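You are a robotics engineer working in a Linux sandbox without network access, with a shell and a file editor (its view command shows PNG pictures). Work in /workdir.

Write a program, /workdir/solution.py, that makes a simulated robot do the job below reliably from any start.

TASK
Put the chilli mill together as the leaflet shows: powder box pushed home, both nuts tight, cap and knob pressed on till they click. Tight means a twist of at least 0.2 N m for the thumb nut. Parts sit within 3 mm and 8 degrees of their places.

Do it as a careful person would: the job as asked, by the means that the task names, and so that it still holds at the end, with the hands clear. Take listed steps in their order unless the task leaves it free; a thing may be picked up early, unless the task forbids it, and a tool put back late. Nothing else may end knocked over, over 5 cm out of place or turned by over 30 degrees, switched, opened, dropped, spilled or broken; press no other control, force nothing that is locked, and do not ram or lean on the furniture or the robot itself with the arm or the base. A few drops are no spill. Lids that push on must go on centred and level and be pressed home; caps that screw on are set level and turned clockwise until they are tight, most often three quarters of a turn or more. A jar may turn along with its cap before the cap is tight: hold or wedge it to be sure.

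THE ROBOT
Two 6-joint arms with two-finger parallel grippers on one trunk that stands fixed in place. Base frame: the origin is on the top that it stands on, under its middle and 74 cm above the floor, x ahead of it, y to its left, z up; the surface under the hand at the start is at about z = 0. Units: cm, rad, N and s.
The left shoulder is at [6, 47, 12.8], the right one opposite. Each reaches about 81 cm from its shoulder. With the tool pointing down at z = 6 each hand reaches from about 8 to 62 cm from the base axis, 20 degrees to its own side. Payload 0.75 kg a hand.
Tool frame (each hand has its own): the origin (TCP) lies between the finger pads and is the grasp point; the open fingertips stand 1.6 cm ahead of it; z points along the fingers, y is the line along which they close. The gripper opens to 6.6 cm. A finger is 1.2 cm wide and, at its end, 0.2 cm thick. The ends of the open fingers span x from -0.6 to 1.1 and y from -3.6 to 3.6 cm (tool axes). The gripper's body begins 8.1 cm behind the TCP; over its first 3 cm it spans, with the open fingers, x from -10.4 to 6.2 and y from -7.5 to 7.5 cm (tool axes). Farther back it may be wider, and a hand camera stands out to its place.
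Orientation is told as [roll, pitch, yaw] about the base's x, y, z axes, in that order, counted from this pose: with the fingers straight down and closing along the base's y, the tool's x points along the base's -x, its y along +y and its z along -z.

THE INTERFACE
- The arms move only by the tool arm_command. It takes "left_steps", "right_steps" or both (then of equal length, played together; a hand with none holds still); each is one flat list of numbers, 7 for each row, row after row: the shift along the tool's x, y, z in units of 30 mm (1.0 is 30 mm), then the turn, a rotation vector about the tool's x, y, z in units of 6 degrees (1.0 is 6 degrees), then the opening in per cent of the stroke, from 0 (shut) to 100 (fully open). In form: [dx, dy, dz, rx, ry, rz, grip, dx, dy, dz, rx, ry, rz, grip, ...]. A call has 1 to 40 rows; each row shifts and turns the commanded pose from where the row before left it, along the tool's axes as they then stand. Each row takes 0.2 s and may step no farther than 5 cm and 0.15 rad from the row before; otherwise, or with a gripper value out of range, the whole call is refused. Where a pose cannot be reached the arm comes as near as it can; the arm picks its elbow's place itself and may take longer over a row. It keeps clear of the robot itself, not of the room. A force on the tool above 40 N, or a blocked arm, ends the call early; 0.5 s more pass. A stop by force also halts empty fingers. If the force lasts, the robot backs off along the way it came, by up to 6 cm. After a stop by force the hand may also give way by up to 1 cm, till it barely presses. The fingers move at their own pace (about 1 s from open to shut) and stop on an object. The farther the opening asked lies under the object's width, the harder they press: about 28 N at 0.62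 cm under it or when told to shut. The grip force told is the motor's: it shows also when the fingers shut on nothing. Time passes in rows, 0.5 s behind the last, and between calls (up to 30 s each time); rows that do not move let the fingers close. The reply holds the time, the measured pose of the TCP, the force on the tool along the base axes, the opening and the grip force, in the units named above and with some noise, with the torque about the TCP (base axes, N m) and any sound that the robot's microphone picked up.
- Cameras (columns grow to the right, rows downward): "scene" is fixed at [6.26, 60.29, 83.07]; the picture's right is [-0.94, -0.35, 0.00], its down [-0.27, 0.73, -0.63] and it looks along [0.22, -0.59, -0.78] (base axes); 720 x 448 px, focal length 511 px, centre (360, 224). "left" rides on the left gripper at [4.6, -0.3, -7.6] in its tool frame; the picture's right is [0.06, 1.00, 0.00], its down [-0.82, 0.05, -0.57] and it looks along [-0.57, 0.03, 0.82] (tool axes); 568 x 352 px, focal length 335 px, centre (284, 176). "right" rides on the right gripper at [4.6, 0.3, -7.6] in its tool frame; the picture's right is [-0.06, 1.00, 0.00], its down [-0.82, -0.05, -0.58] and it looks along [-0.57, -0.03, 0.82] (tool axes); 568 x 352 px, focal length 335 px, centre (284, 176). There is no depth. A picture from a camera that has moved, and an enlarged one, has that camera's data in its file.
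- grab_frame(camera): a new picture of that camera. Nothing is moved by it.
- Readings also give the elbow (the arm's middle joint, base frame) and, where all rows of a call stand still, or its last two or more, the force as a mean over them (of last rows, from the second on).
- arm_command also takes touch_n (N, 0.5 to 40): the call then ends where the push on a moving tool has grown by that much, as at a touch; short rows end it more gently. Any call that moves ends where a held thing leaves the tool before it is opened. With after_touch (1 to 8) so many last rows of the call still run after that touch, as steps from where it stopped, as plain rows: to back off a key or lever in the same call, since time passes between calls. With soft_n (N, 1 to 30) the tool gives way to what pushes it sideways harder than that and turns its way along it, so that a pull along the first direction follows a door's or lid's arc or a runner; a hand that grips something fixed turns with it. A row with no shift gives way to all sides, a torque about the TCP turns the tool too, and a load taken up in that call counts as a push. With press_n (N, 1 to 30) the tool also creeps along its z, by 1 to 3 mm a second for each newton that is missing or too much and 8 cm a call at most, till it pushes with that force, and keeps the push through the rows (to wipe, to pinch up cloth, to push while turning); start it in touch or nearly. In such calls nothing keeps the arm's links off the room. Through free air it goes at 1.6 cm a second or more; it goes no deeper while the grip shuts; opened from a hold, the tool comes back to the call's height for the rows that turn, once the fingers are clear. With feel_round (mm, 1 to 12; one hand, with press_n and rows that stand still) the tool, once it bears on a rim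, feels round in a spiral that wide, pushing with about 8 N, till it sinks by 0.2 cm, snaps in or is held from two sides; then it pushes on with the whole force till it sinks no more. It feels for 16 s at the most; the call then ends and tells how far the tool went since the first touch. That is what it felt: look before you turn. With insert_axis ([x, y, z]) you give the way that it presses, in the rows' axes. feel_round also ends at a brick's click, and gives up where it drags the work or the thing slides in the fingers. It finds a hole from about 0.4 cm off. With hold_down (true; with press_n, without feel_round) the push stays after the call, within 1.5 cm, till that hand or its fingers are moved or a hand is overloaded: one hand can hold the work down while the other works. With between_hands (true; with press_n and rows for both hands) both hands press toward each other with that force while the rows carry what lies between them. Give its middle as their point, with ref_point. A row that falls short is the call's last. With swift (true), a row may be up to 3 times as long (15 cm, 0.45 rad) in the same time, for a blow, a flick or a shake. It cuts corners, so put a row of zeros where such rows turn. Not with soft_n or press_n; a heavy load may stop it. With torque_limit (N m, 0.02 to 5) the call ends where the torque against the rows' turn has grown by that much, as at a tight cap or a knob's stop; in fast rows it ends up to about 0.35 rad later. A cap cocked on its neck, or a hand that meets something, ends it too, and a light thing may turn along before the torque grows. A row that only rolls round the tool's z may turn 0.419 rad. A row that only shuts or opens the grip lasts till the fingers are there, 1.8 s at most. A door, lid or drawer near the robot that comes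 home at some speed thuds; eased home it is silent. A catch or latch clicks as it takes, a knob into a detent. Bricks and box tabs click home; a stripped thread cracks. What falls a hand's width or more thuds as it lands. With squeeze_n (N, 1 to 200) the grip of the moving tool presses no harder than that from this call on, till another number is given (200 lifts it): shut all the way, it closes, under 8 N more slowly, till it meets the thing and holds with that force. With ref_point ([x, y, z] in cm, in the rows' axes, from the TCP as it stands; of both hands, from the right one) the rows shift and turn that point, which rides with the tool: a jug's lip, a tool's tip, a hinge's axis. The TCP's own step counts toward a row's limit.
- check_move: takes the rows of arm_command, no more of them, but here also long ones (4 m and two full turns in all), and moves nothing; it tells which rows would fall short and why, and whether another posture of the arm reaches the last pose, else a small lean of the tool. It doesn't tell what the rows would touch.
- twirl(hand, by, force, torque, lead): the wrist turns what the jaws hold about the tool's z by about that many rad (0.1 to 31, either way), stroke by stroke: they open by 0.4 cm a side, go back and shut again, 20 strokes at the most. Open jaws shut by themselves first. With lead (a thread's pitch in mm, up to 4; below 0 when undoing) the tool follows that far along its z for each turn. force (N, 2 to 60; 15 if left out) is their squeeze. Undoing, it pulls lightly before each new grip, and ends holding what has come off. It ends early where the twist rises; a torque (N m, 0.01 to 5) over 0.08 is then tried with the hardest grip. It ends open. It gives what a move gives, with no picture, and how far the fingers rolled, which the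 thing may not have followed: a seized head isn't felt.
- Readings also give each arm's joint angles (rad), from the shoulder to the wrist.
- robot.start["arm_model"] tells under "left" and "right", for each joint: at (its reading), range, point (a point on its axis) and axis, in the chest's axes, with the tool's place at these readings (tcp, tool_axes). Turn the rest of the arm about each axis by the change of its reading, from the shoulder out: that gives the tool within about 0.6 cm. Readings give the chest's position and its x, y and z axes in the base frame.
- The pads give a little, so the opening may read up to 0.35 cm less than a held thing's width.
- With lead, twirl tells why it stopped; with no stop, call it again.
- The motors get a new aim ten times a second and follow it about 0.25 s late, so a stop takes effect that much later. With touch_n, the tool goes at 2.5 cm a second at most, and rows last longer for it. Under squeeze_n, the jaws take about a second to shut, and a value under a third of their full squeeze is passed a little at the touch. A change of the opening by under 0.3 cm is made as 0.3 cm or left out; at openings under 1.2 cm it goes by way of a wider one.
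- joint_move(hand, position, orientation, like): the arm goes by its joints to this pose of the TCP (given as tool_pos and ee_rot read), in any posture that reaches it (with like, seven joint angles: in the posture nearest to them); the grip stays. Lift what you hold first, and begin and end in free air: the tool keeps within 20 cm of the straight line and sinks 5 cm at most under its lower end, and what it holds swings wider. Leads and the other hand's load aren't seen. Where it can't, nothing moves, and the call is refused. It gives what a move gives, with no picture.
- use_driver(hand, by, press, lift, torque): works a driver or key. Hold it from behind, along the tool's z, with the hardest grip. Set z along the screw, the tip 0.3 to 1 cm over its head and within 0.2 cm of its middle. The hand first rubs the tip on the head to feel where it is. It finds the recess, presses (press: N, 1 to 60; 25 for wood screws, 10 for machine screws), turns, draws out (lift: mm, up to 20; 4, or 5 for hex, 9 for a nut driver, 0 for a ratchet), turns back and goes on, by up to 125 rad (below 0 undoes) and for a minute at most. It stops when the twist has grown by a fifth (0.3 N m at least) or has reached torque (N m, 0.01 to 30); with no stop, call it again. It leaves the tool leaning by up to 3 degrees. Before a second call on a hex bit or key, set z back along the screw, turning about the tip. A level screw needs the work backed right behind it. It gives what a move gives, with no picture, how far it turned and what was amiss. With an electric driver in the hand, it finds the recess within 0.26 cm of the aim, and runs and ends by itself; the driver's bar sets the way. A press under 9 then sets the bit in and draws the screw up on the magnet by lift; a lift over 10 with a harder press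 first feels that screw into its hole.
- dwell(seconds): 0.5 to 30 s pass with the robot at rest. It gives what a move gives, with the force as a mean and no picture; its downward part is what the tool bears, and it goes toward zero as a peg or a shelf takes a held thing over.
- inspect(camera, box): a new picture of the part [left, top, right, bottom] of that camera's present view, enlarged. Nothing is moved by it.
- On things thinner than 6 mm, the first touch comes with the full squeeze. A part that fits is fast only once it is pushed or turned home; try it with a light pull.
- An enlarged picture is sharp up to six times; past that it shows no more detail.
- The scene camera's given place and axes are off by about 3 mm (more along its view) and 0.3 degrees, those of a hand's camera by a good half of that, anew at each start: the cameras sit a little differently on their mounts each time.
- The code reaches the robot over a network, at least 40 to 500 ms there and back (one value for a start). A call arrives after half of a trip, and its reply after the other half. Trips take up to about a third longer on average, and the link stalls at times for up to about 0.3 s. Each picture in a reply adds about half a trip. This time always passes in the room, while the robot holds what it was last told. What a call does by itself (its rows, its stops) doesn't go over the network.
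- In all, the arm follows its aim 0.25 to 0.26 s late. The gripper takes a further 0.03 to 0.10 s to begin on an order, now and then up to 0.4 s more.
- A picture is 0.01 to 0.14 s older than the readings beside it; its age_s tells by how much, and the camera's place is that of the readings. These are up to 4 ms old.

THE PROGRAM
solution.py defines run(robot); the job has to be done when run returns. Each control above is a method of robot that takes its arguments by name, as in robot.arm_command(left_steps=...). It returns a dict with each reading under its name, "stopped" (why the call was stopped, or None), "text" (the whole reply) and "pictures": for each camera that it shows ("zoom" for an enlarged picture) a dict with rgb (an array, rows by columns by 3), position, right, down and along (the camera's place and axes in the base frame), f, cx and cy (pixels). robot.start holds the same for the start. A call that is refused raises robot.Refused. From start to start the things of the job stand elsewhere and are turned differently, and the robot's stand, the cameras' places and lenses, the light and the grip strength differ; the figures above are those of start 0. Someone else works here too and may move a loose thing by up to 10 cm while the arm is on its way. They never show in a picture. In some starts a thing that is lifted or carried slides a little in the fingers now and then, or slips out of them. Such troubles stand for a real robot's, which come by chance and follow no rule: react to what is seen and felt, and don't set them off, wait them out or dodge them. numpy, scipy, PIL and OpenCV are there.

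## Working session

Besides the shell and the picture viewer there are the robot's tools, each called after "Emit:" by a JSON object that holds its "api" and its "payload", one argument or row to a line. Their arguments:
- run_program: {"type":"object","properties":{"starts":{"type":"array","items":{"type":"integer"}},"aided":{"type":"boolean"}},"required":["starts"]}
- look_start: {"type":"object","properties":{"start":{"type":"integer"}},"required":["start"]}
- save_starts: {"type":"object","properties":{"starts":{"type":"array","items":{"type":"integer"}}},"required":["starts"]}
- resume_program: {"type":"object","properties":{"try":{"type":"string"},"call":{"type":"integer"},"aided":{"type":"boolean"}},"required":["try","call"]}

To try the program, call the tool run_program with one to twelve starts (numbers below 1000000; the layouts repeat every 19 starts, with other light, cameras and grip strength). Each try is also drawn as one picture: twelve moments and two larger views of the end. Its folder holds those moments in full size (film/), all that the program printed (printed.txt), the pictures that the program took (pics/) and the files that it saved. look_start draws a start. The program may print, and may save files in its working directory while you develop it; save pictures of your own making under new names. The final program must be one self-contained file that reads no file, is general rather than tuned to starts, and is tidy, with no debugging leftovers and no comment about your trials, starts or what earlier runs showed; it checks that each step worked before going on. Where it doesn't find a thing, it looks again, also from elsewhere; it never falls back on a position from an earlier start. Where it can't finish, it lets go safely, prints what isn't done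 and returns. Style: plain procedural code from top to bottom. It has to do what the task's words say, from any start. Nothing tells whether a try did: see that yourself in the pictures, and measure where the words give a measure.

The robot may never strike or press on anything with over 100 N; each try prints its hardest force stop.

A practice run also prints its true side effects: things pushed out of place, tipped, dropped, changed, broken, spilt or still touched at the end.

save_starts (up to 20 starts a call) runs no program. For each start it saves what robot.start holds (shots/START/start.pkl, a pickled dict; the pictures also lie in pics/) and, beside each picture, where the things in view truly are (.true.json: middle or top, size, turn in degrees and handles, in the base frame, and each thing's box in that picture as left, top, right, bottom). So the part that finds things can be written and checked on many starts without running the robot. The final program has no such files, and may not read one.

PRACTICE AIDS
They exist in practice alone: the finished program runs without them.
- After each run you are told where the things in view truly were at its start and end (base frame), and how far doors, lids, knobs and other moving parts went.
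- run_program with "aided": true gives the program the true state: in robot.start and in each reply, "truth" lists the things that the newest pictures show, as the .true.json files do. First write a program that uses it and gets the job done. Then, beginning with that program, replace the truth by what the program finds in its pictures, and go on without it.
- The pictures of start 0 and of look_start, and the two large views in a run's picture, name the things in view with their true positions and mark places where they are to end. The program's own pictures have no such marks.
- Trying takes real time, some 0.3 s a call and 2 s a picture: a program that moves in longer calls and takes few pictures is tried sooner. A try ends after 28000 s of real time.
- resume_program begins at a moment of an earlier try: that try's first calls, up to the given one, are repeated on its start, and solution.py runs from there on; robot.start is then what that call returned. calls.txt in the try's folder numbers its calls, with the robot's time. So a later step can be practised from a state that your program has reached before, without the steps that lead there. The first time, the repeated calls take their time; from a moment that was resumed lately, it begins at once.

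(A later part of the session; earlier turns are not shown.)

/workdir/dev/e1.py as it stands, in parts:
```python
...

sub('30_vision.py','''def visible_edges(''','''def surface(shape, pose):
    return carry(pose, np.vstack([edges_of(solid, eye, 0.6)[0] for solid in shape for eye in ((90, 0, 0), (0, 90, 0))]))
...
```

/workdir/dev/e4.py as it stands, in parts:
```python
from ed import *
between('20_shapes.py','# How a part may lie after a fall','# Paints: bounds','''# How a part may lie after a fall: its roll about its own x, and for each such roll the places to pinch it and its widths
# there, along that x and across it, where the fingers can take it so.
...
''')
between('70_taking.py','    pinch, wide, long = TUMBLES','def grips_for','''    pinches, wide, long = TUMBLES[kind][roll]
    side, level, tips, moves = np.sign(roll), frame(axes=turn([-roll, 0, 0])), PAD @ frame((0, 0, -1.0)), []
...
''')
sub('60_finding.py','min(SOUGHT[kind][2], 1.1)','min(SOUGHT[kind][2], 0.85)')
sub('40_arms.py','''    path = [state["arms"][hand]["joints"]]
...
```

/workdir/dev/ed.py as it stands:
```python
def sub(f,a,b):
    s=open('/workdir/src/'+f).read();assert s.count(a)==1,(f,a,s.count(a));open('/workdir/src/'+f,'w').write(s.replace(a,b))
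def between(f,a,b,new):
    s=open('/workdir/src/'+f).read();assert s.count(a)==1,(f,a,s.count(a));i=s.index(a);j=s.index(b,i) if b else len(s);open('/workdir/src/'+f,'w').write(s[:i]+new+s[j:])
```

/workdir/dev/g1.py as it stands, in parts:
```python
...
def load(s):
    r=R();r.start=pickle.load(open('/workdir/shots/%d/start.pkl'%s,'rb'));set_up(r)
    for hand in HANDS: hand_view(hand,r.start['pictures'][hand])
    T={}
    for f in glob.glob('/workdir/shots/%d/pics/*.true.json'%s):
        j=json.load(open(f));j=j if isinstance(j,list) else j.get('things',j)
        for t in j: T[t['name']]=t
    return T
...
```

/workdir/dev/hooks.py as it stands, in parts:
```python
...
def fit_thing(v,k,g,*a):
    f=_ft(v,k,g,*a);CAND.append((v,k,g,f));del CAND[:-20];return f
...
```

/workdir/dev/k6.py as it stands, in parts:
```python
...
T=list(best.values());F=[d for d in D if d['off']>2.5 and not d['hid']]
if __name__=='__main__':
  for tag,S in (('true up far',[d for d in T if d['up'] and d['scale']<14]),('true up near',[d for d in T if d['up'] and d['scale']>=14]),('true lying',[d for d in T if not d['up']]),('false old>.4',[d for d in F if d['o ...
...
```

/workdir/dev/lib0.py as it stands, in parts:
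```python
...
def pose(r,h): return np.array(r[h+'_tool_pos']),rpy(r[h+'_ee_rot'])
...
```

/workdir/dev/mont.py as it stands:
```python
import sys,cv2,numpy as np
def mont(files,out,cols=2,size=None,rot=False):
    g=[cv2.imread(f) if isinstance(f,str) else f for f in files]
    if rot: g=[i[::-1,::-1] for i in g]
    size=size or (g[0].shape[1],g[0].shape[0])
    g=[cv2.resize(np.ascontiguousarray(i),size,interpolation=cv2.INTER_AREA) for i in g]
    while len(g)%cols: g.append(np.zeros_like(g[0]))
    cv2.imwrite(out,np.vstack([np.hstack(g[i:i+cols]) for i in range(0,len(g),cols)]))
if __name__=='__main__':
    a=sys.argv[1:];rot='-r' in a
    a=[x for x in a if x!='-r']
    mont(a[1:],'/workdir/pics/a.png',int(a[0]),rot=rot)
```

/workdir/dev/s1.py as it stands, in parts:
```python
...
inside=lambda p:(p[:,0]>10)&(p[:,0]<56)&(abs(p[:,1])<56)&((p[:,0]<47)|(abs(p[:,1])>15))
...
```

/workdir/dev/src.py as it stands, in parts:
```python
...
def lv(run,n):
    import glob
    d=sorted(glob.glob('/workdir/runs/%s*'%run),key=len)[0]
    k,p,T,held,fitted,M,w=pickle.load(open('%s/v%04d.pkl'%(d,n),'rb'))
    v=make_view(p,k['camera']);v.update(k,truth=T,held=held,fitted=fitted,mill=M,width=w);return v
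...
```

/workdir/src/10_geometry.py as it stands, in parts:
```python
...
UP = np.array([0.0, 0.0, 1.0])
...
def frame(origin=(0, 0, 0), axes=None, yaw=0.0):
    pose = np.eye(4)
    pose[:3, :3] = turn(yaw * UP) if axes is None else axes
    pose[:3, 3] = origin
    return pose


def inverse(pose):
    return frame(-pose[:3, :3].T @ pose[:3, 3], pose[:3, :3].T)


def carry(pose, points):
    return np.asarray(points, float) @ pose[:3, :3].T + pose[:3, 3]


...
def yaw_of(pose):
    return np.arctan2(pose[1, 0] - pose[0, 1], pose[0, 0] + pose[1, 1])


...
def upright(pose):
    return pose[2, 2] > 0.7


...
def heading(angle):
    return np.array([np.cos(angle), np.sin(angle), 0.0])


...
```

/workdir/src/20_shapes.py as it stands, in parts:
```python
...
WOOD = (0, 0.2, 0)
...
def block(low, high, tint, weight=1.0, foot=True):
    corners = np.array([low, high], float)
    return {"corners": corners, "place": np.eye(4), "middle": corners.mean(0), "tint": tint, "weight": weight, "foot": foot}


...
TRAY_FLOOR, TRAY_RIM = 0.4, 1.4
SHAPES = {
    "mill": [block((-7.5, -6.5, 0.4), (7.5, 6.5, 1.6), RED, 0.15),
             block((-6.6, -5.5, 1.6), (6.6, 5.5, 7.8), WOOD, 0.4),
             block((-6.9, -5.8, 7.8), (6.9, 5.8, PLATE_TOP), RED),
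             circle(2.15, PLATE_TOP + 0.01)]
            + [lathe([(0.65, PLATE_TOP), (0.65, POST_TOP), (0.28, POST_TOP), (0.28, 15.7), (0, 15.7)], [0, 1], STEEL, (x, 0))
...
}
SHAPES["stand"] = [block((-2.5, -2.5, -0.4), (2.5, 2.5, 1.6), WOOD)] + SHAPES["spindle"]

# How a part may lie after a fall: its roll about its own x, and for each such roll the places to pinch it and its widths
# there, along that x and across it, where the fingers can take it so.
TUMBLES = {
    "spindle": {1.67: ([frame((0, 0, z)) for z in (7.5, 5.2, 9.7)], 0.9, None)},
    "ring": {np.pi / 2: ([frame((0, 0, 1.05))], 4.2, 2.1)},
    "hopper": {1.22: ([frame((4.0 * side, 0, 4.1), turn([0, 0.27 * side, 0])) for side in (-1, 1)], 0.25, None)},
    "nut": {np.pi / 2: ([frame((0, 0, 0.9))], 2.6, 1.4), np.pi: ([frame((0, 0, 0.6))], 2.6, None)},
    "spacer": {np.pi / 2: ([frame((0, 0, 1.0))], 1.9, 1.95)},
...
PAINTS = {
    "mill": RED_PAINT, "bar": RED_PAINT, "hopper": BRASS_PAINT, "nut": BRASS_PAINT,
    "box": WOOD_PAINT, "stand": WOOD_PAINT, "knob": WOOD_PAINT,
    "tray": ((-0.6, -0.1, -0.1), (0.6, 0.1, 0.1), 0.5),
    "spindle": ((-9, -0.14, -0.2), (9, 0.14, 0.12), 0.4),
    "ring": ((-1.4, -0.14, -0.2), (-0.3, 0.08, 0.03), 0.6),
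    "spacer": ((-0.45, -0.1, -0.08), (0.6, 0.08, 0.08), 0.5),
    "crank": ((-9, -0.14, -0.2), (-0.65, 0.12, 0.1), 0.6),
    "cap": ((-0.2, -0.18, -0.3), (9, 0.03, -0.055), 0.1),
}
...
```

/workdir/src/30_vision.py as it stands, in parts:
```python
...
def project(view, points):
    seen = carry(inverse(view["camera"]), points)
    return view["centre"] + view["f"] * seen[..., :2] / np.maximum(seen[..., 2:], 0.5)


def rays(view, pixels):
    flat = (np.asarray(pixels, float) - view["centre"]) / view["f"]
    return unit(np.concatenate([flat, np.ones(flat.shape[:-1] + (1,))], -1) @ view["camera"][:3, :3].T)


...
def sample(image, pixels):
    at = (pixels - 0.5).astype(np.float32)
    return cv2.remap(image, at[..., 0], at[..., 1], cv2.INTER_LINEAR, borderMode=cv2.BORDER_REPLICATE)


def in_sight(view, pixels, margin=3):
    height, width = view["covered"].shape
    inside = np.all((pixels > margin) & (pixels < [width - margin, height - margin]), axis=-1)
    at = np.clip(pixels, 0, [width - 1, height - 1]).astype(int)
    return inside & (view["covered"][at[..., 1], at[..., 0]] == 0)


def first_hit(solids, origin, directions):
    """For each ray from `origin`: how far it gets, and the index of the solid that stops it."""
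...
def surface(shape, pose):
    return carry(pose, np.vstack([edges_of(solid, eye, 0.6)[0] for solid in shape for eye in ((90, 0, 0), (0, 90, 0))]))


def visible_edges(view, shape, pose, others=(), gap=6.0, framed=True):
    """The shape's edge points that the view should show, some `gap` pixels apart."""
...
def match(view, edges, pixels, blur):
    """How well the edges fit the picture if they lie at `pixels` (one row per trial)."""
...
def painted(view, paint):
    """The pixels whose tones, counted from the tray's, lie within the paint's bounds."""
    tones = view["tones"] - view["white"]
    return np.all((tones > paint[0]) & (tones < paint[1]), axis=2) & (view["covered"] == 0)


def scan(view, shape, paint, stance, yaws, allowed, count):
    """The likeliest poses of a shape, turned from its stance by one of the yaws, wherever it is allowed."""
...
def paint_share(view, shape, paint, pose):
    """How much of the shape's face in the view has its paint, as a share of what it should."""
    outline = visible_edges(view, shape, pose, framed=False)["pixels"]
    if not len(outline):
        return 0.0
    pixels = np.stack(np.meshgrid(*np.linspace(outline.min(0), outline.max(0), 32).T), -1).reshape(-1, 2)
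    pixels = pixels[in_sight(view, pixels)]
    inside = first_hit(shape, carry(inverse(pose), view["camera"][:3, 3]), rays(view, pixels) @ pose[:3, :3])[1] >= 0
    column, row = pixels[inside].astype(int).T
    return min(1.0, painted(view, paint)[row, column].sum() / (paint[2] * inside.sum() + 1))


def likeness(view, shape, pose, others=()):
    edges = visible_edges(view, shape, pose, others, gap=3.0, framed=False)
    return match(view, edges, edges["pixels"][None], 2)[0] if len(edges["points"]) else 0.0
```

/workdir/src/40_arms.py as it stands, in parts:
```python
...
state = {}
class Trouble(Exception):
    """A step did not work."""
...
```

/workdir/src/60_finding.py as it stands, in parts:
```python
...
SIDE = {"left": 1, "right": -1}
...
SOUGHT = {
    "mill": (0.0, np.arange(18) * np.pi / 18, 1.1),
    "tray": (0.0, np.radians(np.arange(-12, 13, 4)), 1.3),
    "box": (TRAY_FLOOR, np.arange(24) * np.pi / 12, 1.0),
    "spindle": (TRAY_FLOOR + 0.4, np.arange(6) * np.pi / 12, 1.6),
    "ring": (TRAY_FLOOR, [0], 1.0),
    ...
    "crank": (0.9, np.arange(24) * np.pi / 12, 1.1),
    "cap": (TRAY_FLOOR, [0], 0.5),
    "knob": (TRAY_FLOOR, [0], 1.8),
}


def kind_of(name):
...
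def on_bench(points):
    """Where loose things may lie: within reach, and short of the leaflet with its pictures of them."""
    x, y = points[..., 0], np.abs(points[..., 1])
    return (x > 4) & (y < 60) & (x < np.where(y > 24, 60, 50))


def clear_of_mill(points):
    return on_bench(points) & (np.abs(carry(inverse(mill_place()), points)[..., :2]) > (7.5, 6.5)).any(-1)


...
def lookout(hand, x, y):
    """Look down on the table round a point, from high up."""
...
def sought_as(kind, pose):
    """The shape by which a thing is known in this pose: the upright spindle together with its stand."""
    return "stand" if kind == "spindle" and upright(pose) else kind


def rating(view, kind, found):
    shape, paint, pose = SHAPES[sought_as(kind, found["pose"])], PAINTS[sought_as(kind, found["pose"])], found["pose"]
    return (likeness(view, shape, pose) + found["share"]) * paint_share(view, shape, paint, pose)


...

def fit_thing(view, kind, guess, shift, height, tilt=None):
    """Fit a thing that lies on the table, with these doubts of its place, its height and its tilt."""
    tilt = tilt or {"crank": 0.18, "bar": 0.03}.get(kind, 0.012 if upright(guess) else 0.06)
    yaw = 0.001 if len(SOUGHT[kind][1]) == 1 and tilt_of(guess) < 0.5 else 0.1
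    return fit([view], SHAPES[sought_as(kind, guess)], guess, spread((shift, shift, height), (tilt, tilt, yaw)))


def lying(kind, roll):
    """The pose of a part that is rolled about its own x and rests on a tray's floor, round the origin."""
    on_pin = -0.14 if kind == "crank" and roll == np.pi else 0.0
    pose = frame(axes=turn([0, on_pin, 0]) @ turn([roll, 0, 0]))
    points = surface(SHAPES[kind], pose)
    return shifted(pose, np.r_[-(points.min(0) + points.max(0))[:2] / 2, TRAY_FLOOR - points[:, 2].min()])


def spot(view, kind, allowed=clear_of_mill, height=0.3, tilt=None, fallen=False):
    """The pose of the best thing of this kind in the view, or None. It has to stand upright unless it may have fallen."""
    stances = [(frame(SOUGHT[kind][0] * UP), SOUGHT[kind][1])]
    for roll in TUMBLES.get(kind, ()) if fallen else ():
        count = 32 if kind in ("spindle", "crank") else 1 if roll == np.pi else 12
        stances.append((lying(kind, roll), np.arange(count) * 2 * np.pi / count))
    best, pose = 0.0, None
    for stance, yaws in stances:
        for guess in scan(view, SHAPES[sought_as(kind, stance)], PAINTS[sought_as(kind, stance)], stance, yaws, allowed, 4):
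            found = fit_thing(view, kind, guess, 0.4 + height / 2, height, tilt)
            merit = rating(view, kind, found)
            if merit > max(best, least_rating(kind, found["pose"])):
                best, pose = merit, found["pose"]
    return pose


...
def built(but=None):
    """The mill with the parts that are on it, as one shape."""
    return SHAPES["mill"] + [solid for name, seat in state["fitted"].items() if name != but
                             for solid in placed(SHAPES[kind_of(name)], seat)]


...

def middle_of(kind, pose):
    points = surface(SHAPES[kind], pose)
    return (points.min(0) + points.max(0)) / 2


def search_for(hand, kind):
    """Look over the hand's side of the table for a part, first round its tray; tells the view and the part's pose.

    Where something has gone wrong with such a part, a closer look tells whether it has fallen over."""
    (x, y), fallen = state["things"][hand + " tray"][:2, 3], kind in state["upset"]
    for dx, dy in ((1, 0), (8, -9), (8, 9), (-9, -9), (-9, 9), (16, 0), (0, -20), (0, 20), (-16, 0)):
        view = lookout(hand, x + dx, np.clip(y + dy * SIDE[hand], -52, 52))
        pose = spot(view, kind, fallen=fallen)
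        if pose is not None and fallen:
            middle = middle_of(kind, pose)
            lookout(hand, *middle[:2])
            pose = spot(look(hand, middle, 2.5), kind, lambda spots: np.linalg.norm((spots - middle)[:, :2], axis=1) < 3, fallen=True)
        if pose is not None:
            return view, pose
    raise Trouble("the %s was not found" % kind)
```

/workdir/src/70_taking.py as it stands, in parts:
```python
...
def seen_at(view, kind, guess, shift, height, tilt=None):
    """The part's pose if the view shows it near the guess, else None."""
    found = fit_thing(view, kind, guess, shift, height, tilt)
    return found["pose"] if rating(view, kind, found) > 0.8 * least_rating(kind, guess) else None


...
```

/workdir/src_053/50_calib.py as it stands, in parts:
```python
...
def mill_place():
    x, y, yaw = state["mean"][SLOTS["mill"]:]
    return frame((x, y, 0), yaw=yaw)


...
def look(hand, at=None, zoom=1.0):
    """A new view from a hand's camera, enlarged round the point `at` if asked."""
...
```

View /workdir/pics/a.png

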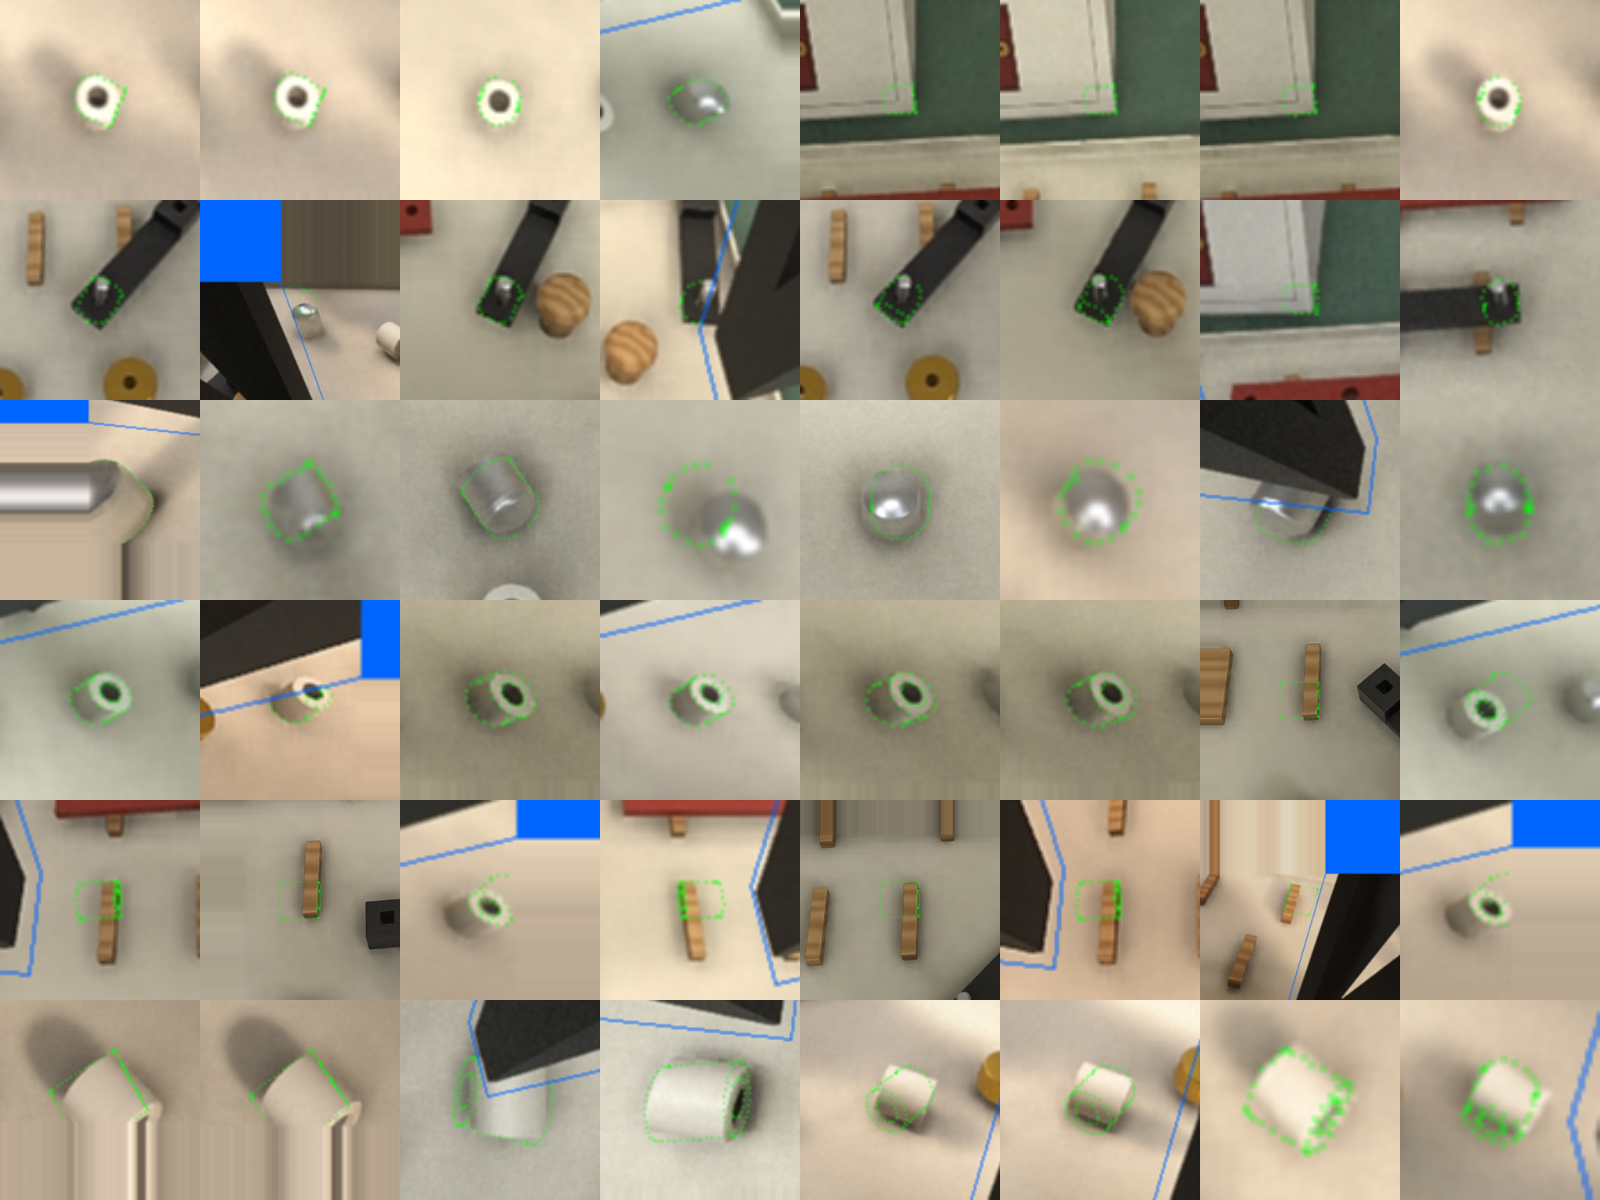

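```bash
cd /workdir/dev && cat > k8.py <<'EOF'
from src import *
import re,os,random
NAMES={'spindle':'burr spindle','ring':'ring burr','hopper':'brass hopper','bar':'red bridge bar','nut':'thumb nut','spacer':'white spacer','crank':'black crank','cap':'domed cap','knob':'wooden crank knob'}
def fg(view,shape,pose):
    outline=visible_edges(view,shape,pose,framed=False)['pixels']
    cm=view['f']/np.linalg.norm(pose[:3,3]-view['camera'][:3,3]);step=cm/6
    px=np.dstack(np.meshgrid(*[np.arange(a-cm,b+cm,step) for a,b in zip(outline.min(0),outline.max(0))]))
    ins=(first_hit(shape,carry(inverse(pose),view['camera'][:3,3]),rays(view,px.reshape(-1,2))@pose[:3,:3])[1]>=0).reshape(px.shape[:2])
    gap=cv2.distanceTransform((~ins).astype(np.uint8),cv2.DIST_L2,3)/6
    t=sample(view['tones'],px)-view['white'];s=in_sight(view,px)
    return t[ins&s].astype(np.float16),t[(gap>.25)&(gap<1)&s].astype(np.float16),s[ins].mean()
jobs=[];random.seed(0)
for d in sorted(glob.glob('/workdir/runs/05[45]*')):
    run=os.path.basename(d);by={}
    for l in open(d+'/log.txt'):
        m=re.match(r'\s*(\d+)\s+\d+\s+(spot|seen) (\w+) ',l)
        if m and m[3]!='nut' and m[3]!='bar': by.setdefault((m[3],m[2]),[]).append(int(m[1]))
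    for (k,how),ns in by.items():
        ns=[n for n in ns if os.path.exists(d+'/v%04d.pkl'%n)]
        jobs+=[(run,n,k,how) for n in random.sample(ns,min(len(ns),40 if how=='spot' else 12))]
out=[]
for run,n,kind,how in jobs[int(sys.argv[1])::2]:
    v=lv(run,n);M=v['mill'];state['mean']=np.zeros(27);state['mean'][24:]=*M[:2,3],yaw_of(M);state['fitted']=v['fitted']
    t=v['truth'][NAMES[kind]];C=np.array(t['centre'])
    if how=='seen' and t['tilt']<30: continue
    cv2.fillConvexPoly(v['covered'],cv2.convexHull(project(v,surface(built(),M)).astype(np.int32)),1)
    sts=[(frame(SOUGHT[kind][0]*UP),SOUGHT[kind][1])]
    for r in TUMBLES[kind]:
        c=32 if kind in('spindle','crank') else 1 if r==np.pi else 12
        sts.append((lying(kind,r),np.arange(c)*2*np.pi/c))
    for st,yaws in sts:
        sk=sought_as(kind,st)
        for g in scan(v,SHAPES[sk],PAINTS[sk],st,yaws,lambda s:clear_of_mill(s)&((s[:,0]<47)|(abs(s[:,1])>27)),4):
            f=fit_thing(v,kind,g,.55,.3);P=f['pose'];sk=sought_as(kind,P)
            if f['count']==0: continue
            out.append(dict(run=run,n=n,kind=kind,how=how,scale=v['f']/v['camera'][2,3],P=P,g=g,up=upright(P),t=t,vis=in_sight(v,project(v,C[None]))[0],off=np.linalg.norm((middle_of(kind,P)-C)[:2]),share=f['share'],count=f['count'],like=likeness(v,SHAPES[sk],P),paint=paint_share(v,SHAPES[sk],PAINTS[sk],P),st=fg(v,SHAPES[sk],P)))
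pickle.dump(out,open('/tmp/k8_%s.pkl'%sys.argv[1],'wb'));print(len(jobs),len(out))
EOF
export OMP_NUM_THREADS=1 OPENBLAS_NUM_THREADS=1; python3 k8.py 0 & python3 k8.py 1; wait
cat > k9.py <<'EOF'
from src import *
D=sum([pickle.load(open('/tmp/k8_%d.pkl'%i,'rb')) for i in (0,1)],[])
def q(x): return np.percentile(x,[0,10,25,50,75,90,100]).round(2) if len(x) else None
for d in D:
    i,o,d['seen']=d['st'];i=i.astype(float);o=o.astype(float)
    d['plain']=np.mean(np.all(np.abs(o-np.median(o,0))<(.5,.06,.06),1)) if len(o)>5 else 0
    P=PAINTS[sought_as(d['kind'],d['P'])];d['pin']=np.all((i>P[0])&(i<P[1]),1).mean() if len(i) else 0
    d['old']=(d['like']+d['share'])*d['paint'];d['tup']=d['t']['tilt']<45
def report(f,kinds=None):
  for kind in kinds or sorted({d['kind'] for d in D}):
    S=[d for d in D if d['kind']==kind];best={};bf={}
    for d in S:
        k=d['run'],d['n']
        if d['off']<1.6 and d['up']==d['tup']:
            if k not in best or f(d)>f(best[k]): best[k]=d
        elif d['off']>2.5 and not d['up']:
            if k not in bf or f(d)>f(bf[k]): bf[k]=d
    T=[d for d in best.values() if not d['up']]
    print(kind,'true lying far',len(T),q([f(d) for d in T if d['scale']<14]),'near',q([f(d) for d in T if d['scale']>=14]),'plain',q([d['plain'] for d in T]),'pin',q([d['pin'] for d in T]))
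    print('    false',len(bf),q([f(d) for d in bf.values()]),'plain',q([d['plain'] for d in bf.values()]),'beats true',sum(f(bf[k])>f(best[k]) for k in best if k in bf),'of',len(best))
if __name__=='__main__':
    report(lambda d:d['old']);print();report(lambda d:d['old']*(1 if d['up'] else d['plain']**2))
EOF
python3 k9.py
```

```text
336 875
336 912
cap true lying far 22 [0.   0.24 0.36 0.46 0.58 0.76 0.92] near [0.25 0.26 0.42 0.59 0.61 0.74 0.93] plain [1. 1. 1. 1. 1. 1. 1.] pin [0.   0.04 0.06 0.07 0.21 0.33 0.36]
    false 7 [0.   0.   0.01 0.28 0.66 0.83 0.92] plain [0.57 0.6  0.62 0.65 0.72 0.76 0.78] beats true 0 of 28
crank true lying far 0 None near None plain None pin None
    false 9 [0.58 0.66 0.75 0.93 0.97 1.04 1.16] plain [0.63 0.7  0.74 0.74 0.78 0.79 0.8 ] beats true 0 of 14
hopper true lying far 4 [2.54 2.54 2.54 2.54 2.54 2.54 2.54] near [1.41 1.41 1.42 1.42 1.76 1.97 2.11] plain [0.92 0.94 0.96 0.97 0.98 0.99 1.  ] pin [0.9  0.91 0.93 0.95 0.96 0.96 0.96]
    false 0 None plain None beats true 0 of 8
knob true lying far 16 [1.73 1.78 1.86 1.92 2.1  2.4  2.59] near [1.09 1.42 1.67 2.43 2.58 2.68 2.71] plain [0.76 0.85 0.88 0.98 0.99 1.   1.  ] pin [0.74 0.84 0.94 1.   1.   1.   1.  ]
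    false 2 [0.23 0.24 0.27 0.31 0.35 0.38 0.39] plain [0.73 0.75 0.79 0.85 0.92 0.95 0.98] beats true 0 of 20
ring true lying far 34 [1.77 1.8  1.86 1.91 1.99 2.1  2.12] near [0.93 1.2  1.37 1.55 1.75 2.18 2.38] plain [0.47 0.7  0.82 0.84 0.97 1.   1.  ] pin [0.39 0.62 0.73 0.78 0.83 0.86 0.89]
    false 15 [0.14 0.42 0.58 0.59 0.63 0.77 0.9 ] plain [0.08 0.09 0.11 0.13 0.51 0.67 0.71] beats true 0 of 40
spacer true lying far 4 None near [0.53 0.55 0.59 0.82 1.09 1.19 1.25] plain [0.96 0.97 0.97 0.99 1.   1.   1.  ] pin [0.62 0.63 0.65 0.73 0.81 0.82 0.83]
    false 55 [0.   0.21 0.64 0.88 0.98 1.11 1.23] plain [0.04 0.36 0.53 0.63 0.74 0.87 0.98] beats true 2 of 7
spindle true lying far 29 [0.88 0.89 0.91 0.97 1.08 1.14 1.19] near [0.45 0.65 0.67 1.12 1.18 1.27 1.35] plain [0.49 0.57 0.63 0.81 1.   1.   1.  ] pin [0.67 0.92 0.96 1.   1.   1.   1.  ]
    false 53 [0.24 0.39 0.49 0.55 0.7  0.83 0.99] plain [0.01 0.04 0.21 0.56 0.79 0.95 0.97] beats true 3 of 29

cap true lying far 22 [0.   0.24 0.36 0.46 0.58 0.76 0.92] near [0.25 0.26 0.42 0.59 0.61 0.74 0.93] plain [1. 1. 1. 1. 1. 1. 1.] pin [0.   0.04 0.06 0.07 0.21 0.33 0.36]
    false 7 [0.   0.   0.   0.18 0.32 0.37 0.44] plain [0.57 0.6  0.62 0.65 0.72 0.77 0.8 ] beats true 0 of 28
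crank true lying far 0 None near None plain None pin None
    false 9 [0.3  0.31 0.37 0.51 0.59 0.62 0.62] plain [0.63 0.7  0.74 0.74 0.78 0.79 0.8 ] beats true 0 of 14
hopper true lying far 4 [2.17 2.17 2.17 2.17 2.17 2.17 2.17] near [1.33 1.33 1.33 1.34 1.72 1.96 2.11] plain [0.92 0.94 0.96 0.97 0.98 0.99 1.  ] pin [0.9  0.91 0.93 0.95 0.96 0.96 0.96]
    false 0 None plain None beats true 0 of 8
knob true lying far 16 [1.23 1.39 1.62 1.75 1.96 2.34 2.59] near [0.84 1.   1.52 2.3  2.51 2.58 2.69] plain [0.82 0.86 0.88 0.98 0.99 1.   1.  ] pin [0.84 0.87 0.94 1.   1.   1.   1.  ]
    false 2 [0.21 0.21 0.21 0.21 0.22 0.22 0.22] plain [0.73 0.75 0.79 0.85 0.92 0.95 0.98] beats true 0 of 20
ring true lying far 34 [1.23 1.27 1.28 1.52 1.92 2.1  2.12] near [0.4  0.59 0.8  1.08 1.64 1.9  2.38] plain [0.6  0.73 0.82 0.85 0.97 1.   1.  ] pin [0.39 0.61 0.72 0.78 0.83 0.86 0.89]
    false 15 [0.   0.01 0.01 0.01 0.07 0.37 0.38] plain [0.08 0.11 0.12 0.18 0.51 0.67 0.71] beats true 0 of 40
spacer true lying far 4 None near [0.51 0.53 0.55 0.8  1.09 1.19 1.25] plain [0.96 0.97 0.97 0.99 1.   1.   1.  ] pin [0.62 0.63 0.65 0.73 0.81 0.82 0.83]
    false 55 [0.   0.07 0.25 0.38 0.53 0.55 0.84] plain [0.13 0.54 0.6  0.73 0.81 0.94 1.  ] beats true 0 of 7
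spindle true lying far 29 [0.27 0.35 0.41 0.66 0.92 0.96 0.97] near [0.11 0.41 0.44 1.08 1.13 1.16 1.16] plain [0.49 0.6  0.63 0.81 1.   1.   1.  ] pin [0.67 0.92 0.96 1.   1.   1.   1.  ]
    false 53 [0.   0.07 0.15 0.26 0.39 0.46 0.67] plain [0.04 0.34 0.53 0.69 0.87 0.95 0.97] beats true 3 of 29
```

```bash
cd /workdir/dev && cat > /tmp/e.py <<'EOF'
import sys;sys.path.insert(0,'/workdir/dev')
from ed import *
sub('20_shapes.py','''SHAPES["stand"] = [block((-2.5, -2.5, -0.4), (2.5, 2.5, 1.6), WOOD)] + SHAPES["spindle"]
''','''SHAPES["stand"] = [block((-2.5, -2.5, -0.4), (2.5, 2.5, 1.6), WOOD)] + SHAPES["spindle"]
SHAPES["burr"] = SHAPES["spindle"][1:2]
''')
sub('20_shapes.py','''    "nut": {np.pi / 2:''','''    "bar": {np.pi / 2: ([frame((0, 0.2, 0.35))], None, 0.7)},
    "nut": {np.pi / 2:''')
sub('20_shapes.py','''    "ring": ((-1.4,''','''    "burr": ((-9, -0.14, -0.2), (-0.3, 0.14, 0.12), 0.5),
    "ring": ((-1.4,''')
sub('20_shapes.py','(9, 0.03, -0.055), 0.1)','(9, 0.03, -0.055), 0.07)')
sub('30_vision.py','''painted(view, paint)[row, column].sum() / (paint[2] * inside.sum() + 1))''','''(painted(view, paint)[row, column].sum() + 1) / (paint[2] * inside.sum() + 1))


def bare_round(view, middle):
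    """The share of the ground round a small thing that is of one tone."""
    ring = np.array([radius * heading(angle) for radius in (1.7, 2.2) for angle in np.arange(32) * np.pi / 16])
    pixels = project(view, middle + ring)
    tones = sample(view["tones"], pixels[None])[0, in_sight(view, pixels)]
    return np.all(np.abs(tones - np.median(tones, axis=0)) < (0.5, 0.06, 0.06), axis=1).mean() if len(tones) else 0.0''')
sub('60_finding.py','"cap": (TRAY_FLOOR, [0], 0.5),','"cap": (TRAY_FLOOR, [0], 0.3),')
sub('60_finding.py','''    "knob": (TRAY_FLOOR, [0], 1.8),
}
''','''    "knob": (TRAY_FLOOR, [0], 1.8),
}
FAINT = ("spacer", "cap")                   # on their sides these hardly stand out from the tray
''')
sub('60_finding.py','np.where(y > 24, 60, 50)','np.where(y > 27, 60, 47)')
between('60_finding.py','def rating(','def fit_thing(','''def middle_of(kind, pose):
    points = surface(SHAPES[kind], pose)
    return (points.min(0) + points.max(0)) / 2


def rating(view, kind, found):
    pose = found["pose"]
    whole = sought_as(kind, pose)
    marked = "burr" if whole == "spindle" else whole
    merit = (likeness(view, SHAPES[whole], pose) + found["share"]) * paint_share(view, SHAPES[marked], PAINTS[marked], pose)
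    return merit * bare_round(view, middle_of(kind, pose)) ** 2 if kind in FAINT and not upright(pose) else merit


def least_rating(kind, pose, again):
    """The rating at which a thing counts as found, or as seen again where it has been found."""
    if upright(pose):
        return SOUGHT[kind][2] * (0.8 if again else 1.0)
    return {"spacer": 0.5, "cap": 0.25, "spindle": 0.7}.get(kind, 1.1) * (0.55 if again else 1.0)


''')
sub('60_finding.py','''tilt = tilt or {"crank": 0.18, "bar": 0.03}.get(kind, 0.012 if upright(guess) else 0.06)''','''tilt = tilt or ({"crank": 0.18, "bar": 0.03}.get(kind, 0.012) if upright(guess) else 0.06)''')
sub('60_finding.py','tilt=None, fallen=False):','tilt=None, fallen=False, again=False):')
sub('60_finding.py','kind in ("spindle", "crank") else 1','kind in ("spindle", "bar", "crank") else 1')
sub('60_finding.py','least_rating(kind, found["pose"]))','least_rating(kind, found["pose"], again))')
between('60_finding.py','''def middle_of(kind, pose):
    points = surface(SHAPES[kind], pose)
    return (points.min(0) + points.max(0)) / 2


def search_for''','''    raise Trouble("the %s was not found" % kind)''','''def without_mill(view):
    """The view with the mill blanked out, as its studs look like small parts."""
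    outline = project(view, surface(built(), mill_place())).round().astype(np.int32)
    cv2.fillConvexPoly(view["covered"], cv2.convexHull((outline[:, None] + [(-9, -9), (-9, 9), (9, -9), (9, 9)]).reshape(-1, 2)), 1)
    return view


def search_for(hand, kind):
    """Look over the hand's side of the table for a part, first round its tray; tells the view and the part's pose.

    Where something has gone wrong with such a part, a closer look tells whether it has fallen over."""
    (x, y), fallen = state["things"][hand + " tray"][:2, 3], kind in state["upset"]
    for dx, dy in ((1, 0), (8, -9), (8, 9), (-9, -9), (-9, 9), (16, 0), (0, -20), (0, 20), (-16, 0)):
        view = without_mill(lookout(hand, x + dx, np.clip(y + dy * SIDE[hand], -52, 52)))
        pose = spot(view, kind, fallen=fallen)
        if pose is not None and fallen:
            middle = middle_of(kind, pose)
            lookout(hand, *middle[:2])
            pose = spot(look(hand, middle, 2.5), kind, lambda spots: np.linalg.norm((spots - middle)[:, :2], axis=1) < 3,
                        fallen=True, again=True)
        if pose is not None:
            return view, pose
''')
sub('70_taking.py','rating(view, kind, found) > 0.8 * least_rating(kind, guess)','rating(view, kind, found) > least_rating(kind, guess, True)')
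EOF
cat ed.py; python3 /tmp/e.py && sed -n '/^def without_mill/,/^# ---/p' ../src/60_finding.py; grep -n "def middle_of" ../src/*
```

```text
def sub(f,a,b):
    s=open('/workdir/src/'+f).read();assert s.count(a)==1,(f,a,s.count(a));open('/workdir/src/'+f,'w').write(s.replace(a,b))
def between(f,a,b,new):
    s=open('/workdir/src/'+f).read();assert s.count(a)==1,(f,a,s.count(a));i=s.index(a);j=s.index(b,i) if b else len(s);open('/workdir/src/'+f,'w').write(s[:i]+new+s[j:])
def without_mill(view):
    """The view with the mill blanked out, as its studs look like small parts."""
    outline = project(view, surface(built(), mill_place())).round().astype(np.int32)
    cv2.fillConvexPoly(view["covered"], cv2.convexHull((outline[:, None] + [(-9, -9), (-9, 9), (9, -9), (9, 9)]).reshape(-1, 2)), 1)
    return view


def search_for(hand, kind):
    """Look over the hand's side of the table for a part, first round its tray; tells the view and the part's pose.

    Where something has gone wrong with such a part, a closer look tells whether it has fallen over."""
    (x, y), fallen = state["things"][hand + " tray"][:2, 3], kind in state["upset"]
    for dx, dy in ((1, 0), (8, -9), (8, 9), (-9, -9), (-9, 9), (16, 0), (0, -20), (0, 20), (-16, 0)):
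        view = without_mill(lookout(hand, x + dx, np.clip(y + dy * SIDE[hand], -52, 52)))
        pose = spot(view, kind, fallen=fallen)
        if pose is not None and fallen:
            middle = middle_of(kind, pose)
            lookout(hand, *middle[:2])
            pose = spot(look(hand, middle, 2.5), kind, lambda spots: np.linalg.norm((spots - middle)[:, :2], axis=1) < 3,
                        fallen=True, again=True)
        if pose is not None:
            return view, pose
    raise Trouble("the %s was not found" % kind)


../src/60_finding.py:75:def middle_of(kind, pose):
```

```bash
cd /workdir/dev && cat > k10.py <<'EOF'
from src import *
import re,os,random
NAMES={'spindle':'burr spindle','ring':'ring burr','hopper':'brass hopper','bar':'red bridge bar','nut':'thumb nut','spacer':'white spacer','crank':'black crank','cap':'domed cap','knob':'wooden crank knob'}
jobs=[];random.seed(0)
for d in sorted(glob.glob('/workdir/runs/05[45]*')):
    run=os.path.basename(d);by={}
    for l in open(d+'/log.txt'):
        m=re.match(r'\s*(\d+)\s+\d+\s+(spot|seen) (\w+) ',l)
        if m and m[3]!='nut': by.setdefault((m[3],m[2]),[]).append(int(m[1]))
    for (k,how),ns in by.items():
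        ns=[n for n in ns if os.path.exists(d+'/v%04d.pkl'%n)]
        jobs+=[(run,n,k,how) for n in sorted(random.sample(ns,min(len(ns),40 if how=='spot' else 12)))]
_r=rating;LASTR=[]
def rating(v,k,f):
    r=_r(v,k,f);LASTR.append((r,f['pose']));return r
out=[]
for run,n,kind,how in jobs[int(sys.argv[1])::2]:
    v=lv(run,n);M=v['mill'];state['mean']=np.zeros(27);state['mean'][24:]=*M[:2,3],yaw_of(M);state['fitted']=v['fitted']
    t=v['truth'][NAMES[kind]];C=np.array(t['centre']);near=v['f']/v['camera'][2,3]>14
    vis=in_sight(without_mill(v),project(v,C[None]),10)[0]
    if how=='seen' and not vis: continue
    LASTR.clear()
    P=spot(v,kind,(lambda s:np.linalg.norm((s-C)[:,:2],axis=1)<3) if near and vis else clear_of_mill,fallen=True,again=near)
    if P is None: res='missed' if vis else 'none'
    else:
        off=np.linalg.norm((middle_of(kind,P)-C)[:2]);tl=np.degrees(np.arccos(P[2,2]))
        res='FALSE'+('' if vis else '-unseen') if off>2.2 else 'ok' if abs(tl-t['tilt'])<35 else 'STANCE'
    up=max([r for r,Q in LASTR if upright(Q)],default=0);ly=max([r for r,Q in LASTR if not upright(Q)],default=0)
    out.append((kind,'lying' if t['tilt']>45 else 'up',how if how=='seen' else 'zoom' if near else 'far',res,run,n,up,ly))
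pickle.dump(out,open('/tmp/k10_%s.pkl'%sys.argv[1],'wb'))
EOF
cat > k11.py <<'EOF'
import pickle,collections
D=sorted(sum([pickle.load(open('/tmp/k10_%d.pkl'%i,'rb')) for i in (0,1)],[]))
for k in sorted({d[:3] for d in D}):
    S=[d for d in D if d[:3]==k];print(*k,dict(collections.Counter(d[3] for d in S)),' '.join('%s%s/%d:%.2f,%.2f'%(d[3][0],d[4][2]+d[4][-1],*d[5:]) for d in S if d[3] not in('ok','none'))[:170])
EOF
export OMP_NUM_THREADS=1 OPENBLAS_NUM_THREADS=1; python3 k10.py 0 & python3 k10.py 1; wait; python3 k11.py
```

```text
bar lying far {'none': 4, 'ok': 14} 
bar lying zoom {'ok': 3} 
bar up far {'ok': 2} 
bar up seen {'ok': 10} 
bar up zoom {'ok': 2} 
cap lying far {'FALSE': 1, 'FALSE-unseen': 2, 'STANCE': 7, 'none': 1, 'ok': 8} F53/199:0.00,0.00 F53/206:0.00,0.00 F53/211:0.00,0.00 S51/384:0.00,0.00 S51/440:0.00,0.00 S51/465:0.00,0.00 S51/548:0.00,0.00 S51/652:0.00,0.00 S53/204:0.00,0.00 S53/216:
cap lying seen {'STANCE': 1, 'ok': 1} S53/221:0.00,0.00
cap lying zoom {'STANCE': 1, 'none': 3, 'ok': 5} S53/219:0.00,0.00
cap up far {'FALSE': 1, 'FALSE-unseen': 1, 'STANCE': 1, 'none': 6, 'ok': 4} F51/208:0.00,0.00 F51/194:0.00,0.00 S51/187:0.00,0.00
cap up seen {'STANCE': 1, 'ok': 5} S51/185:0.00,0.00
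cap up zoom {'none': 8} 
crank up far {'ok': 7} 
crank up seen {'STANCE': 6, 'ok': 29} S42/29:0.00,0.00 S52/58:0.00,0.00 S52/60:0.00,0.00 S52/89:0.00,0.00 S52/122:0.00,0.00 S55/411:0.00,0.00
crank up zoom {'ok': 7} 
hopper lying far {'ok': 1} 
hopper lying seen {'ok': 1} 
hopper lying zoom {'ok': 1} 
hopper up far {'ok': 2} 
hopper up seen {'ok': 5} 
hopper up zoom {'ok': 2} 
knob lying far {'STANCE': 1, 'ok': 3} S51/833:0.00,0.00
knob lying seen {'STANCE': 2, 'ok': 6} S51/838:0.00,0.00 S51/840:0.00,0.00
knob lying zoom {'STANCE': 1, 'ok': 3} S51/836:0.00,0.00
knob up far {'ok': 2} 
knob up seen {'ok': 8} 
knob up zoom {'ok': 2} 
ring lying far {'ok': 12} 
ring lying seen {'ok': 9} 
ring lying zoom {'FALSE': 1, 'ok': 11} F44/198:0.00,0.00
ring up far {'ok': 3} 
ring up seen {'ok': 8} 
ring up zoom {'ok': 3} 
spacer lying far {'FALSE-unseen': 5, 'missed': 12, 'none': 6} F50/142:0.00,0.00 F50/151:0.00,0.00 F50/165:0.00,0.00 F50/259:0.00,0.00 F50/268:0.00,0.00 m50/138:0.00,0.00 m50/147:0.00,0.00 m50/149:0.00,0.00 m50/221:0.00,0.00 m50/243:
spacer lying seen {'ok': 4} 
spacer lying zoom {'FALSE': 3, 'FALSE-unseen': 11, 'none': 2, 'ok': 1} F50/145:0.00,0.00 F50/314:0.00,0.00 F50/321:0.00,0.00 F50/154:0.00,0.00 F50/163:0.00,0.00 F50/177:0.00,0.00 F50/201:0.00,0.00 F50/226:0.00,0.00 F50/248:0.00,0.00 F50/262:
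spacer up far {'FALSE': 1, 'ok': 1} F51/701:0.00,0.00
spacer up seen {'ok': 7} 
spacer up zoom {'FALSE-unseen': 1, 'ok': 1} F51/704:0.00,0.00
spindle lying far {'FALSE': 2, 'FALSE-unseen': 1, 'missed': 6, 'none': 3, 'ok': 16} F45/82:0.00,0.00 F45/84:0.00,0.00 F54/175:0.00,0.00 m45/88:0.00,0.00 m45/90:0.00,0.00 m45/92:0.00,0.00 m54/171:0.00,0.00 m54/173:0.00,0.00 m54/184:0.00,0.00
spindle lying seen {'missed': 1} m45/80:0.00,0.00
spindle lying zoom {'FALSE-unseen': 1, 'ok': 12} F54/178:0.00,0.00
spindle up seen {'FALSE': 1, 'missed': 1, 'ok': 4} F55/57:0.00,0.00 m45/54:0.00,0.00
```

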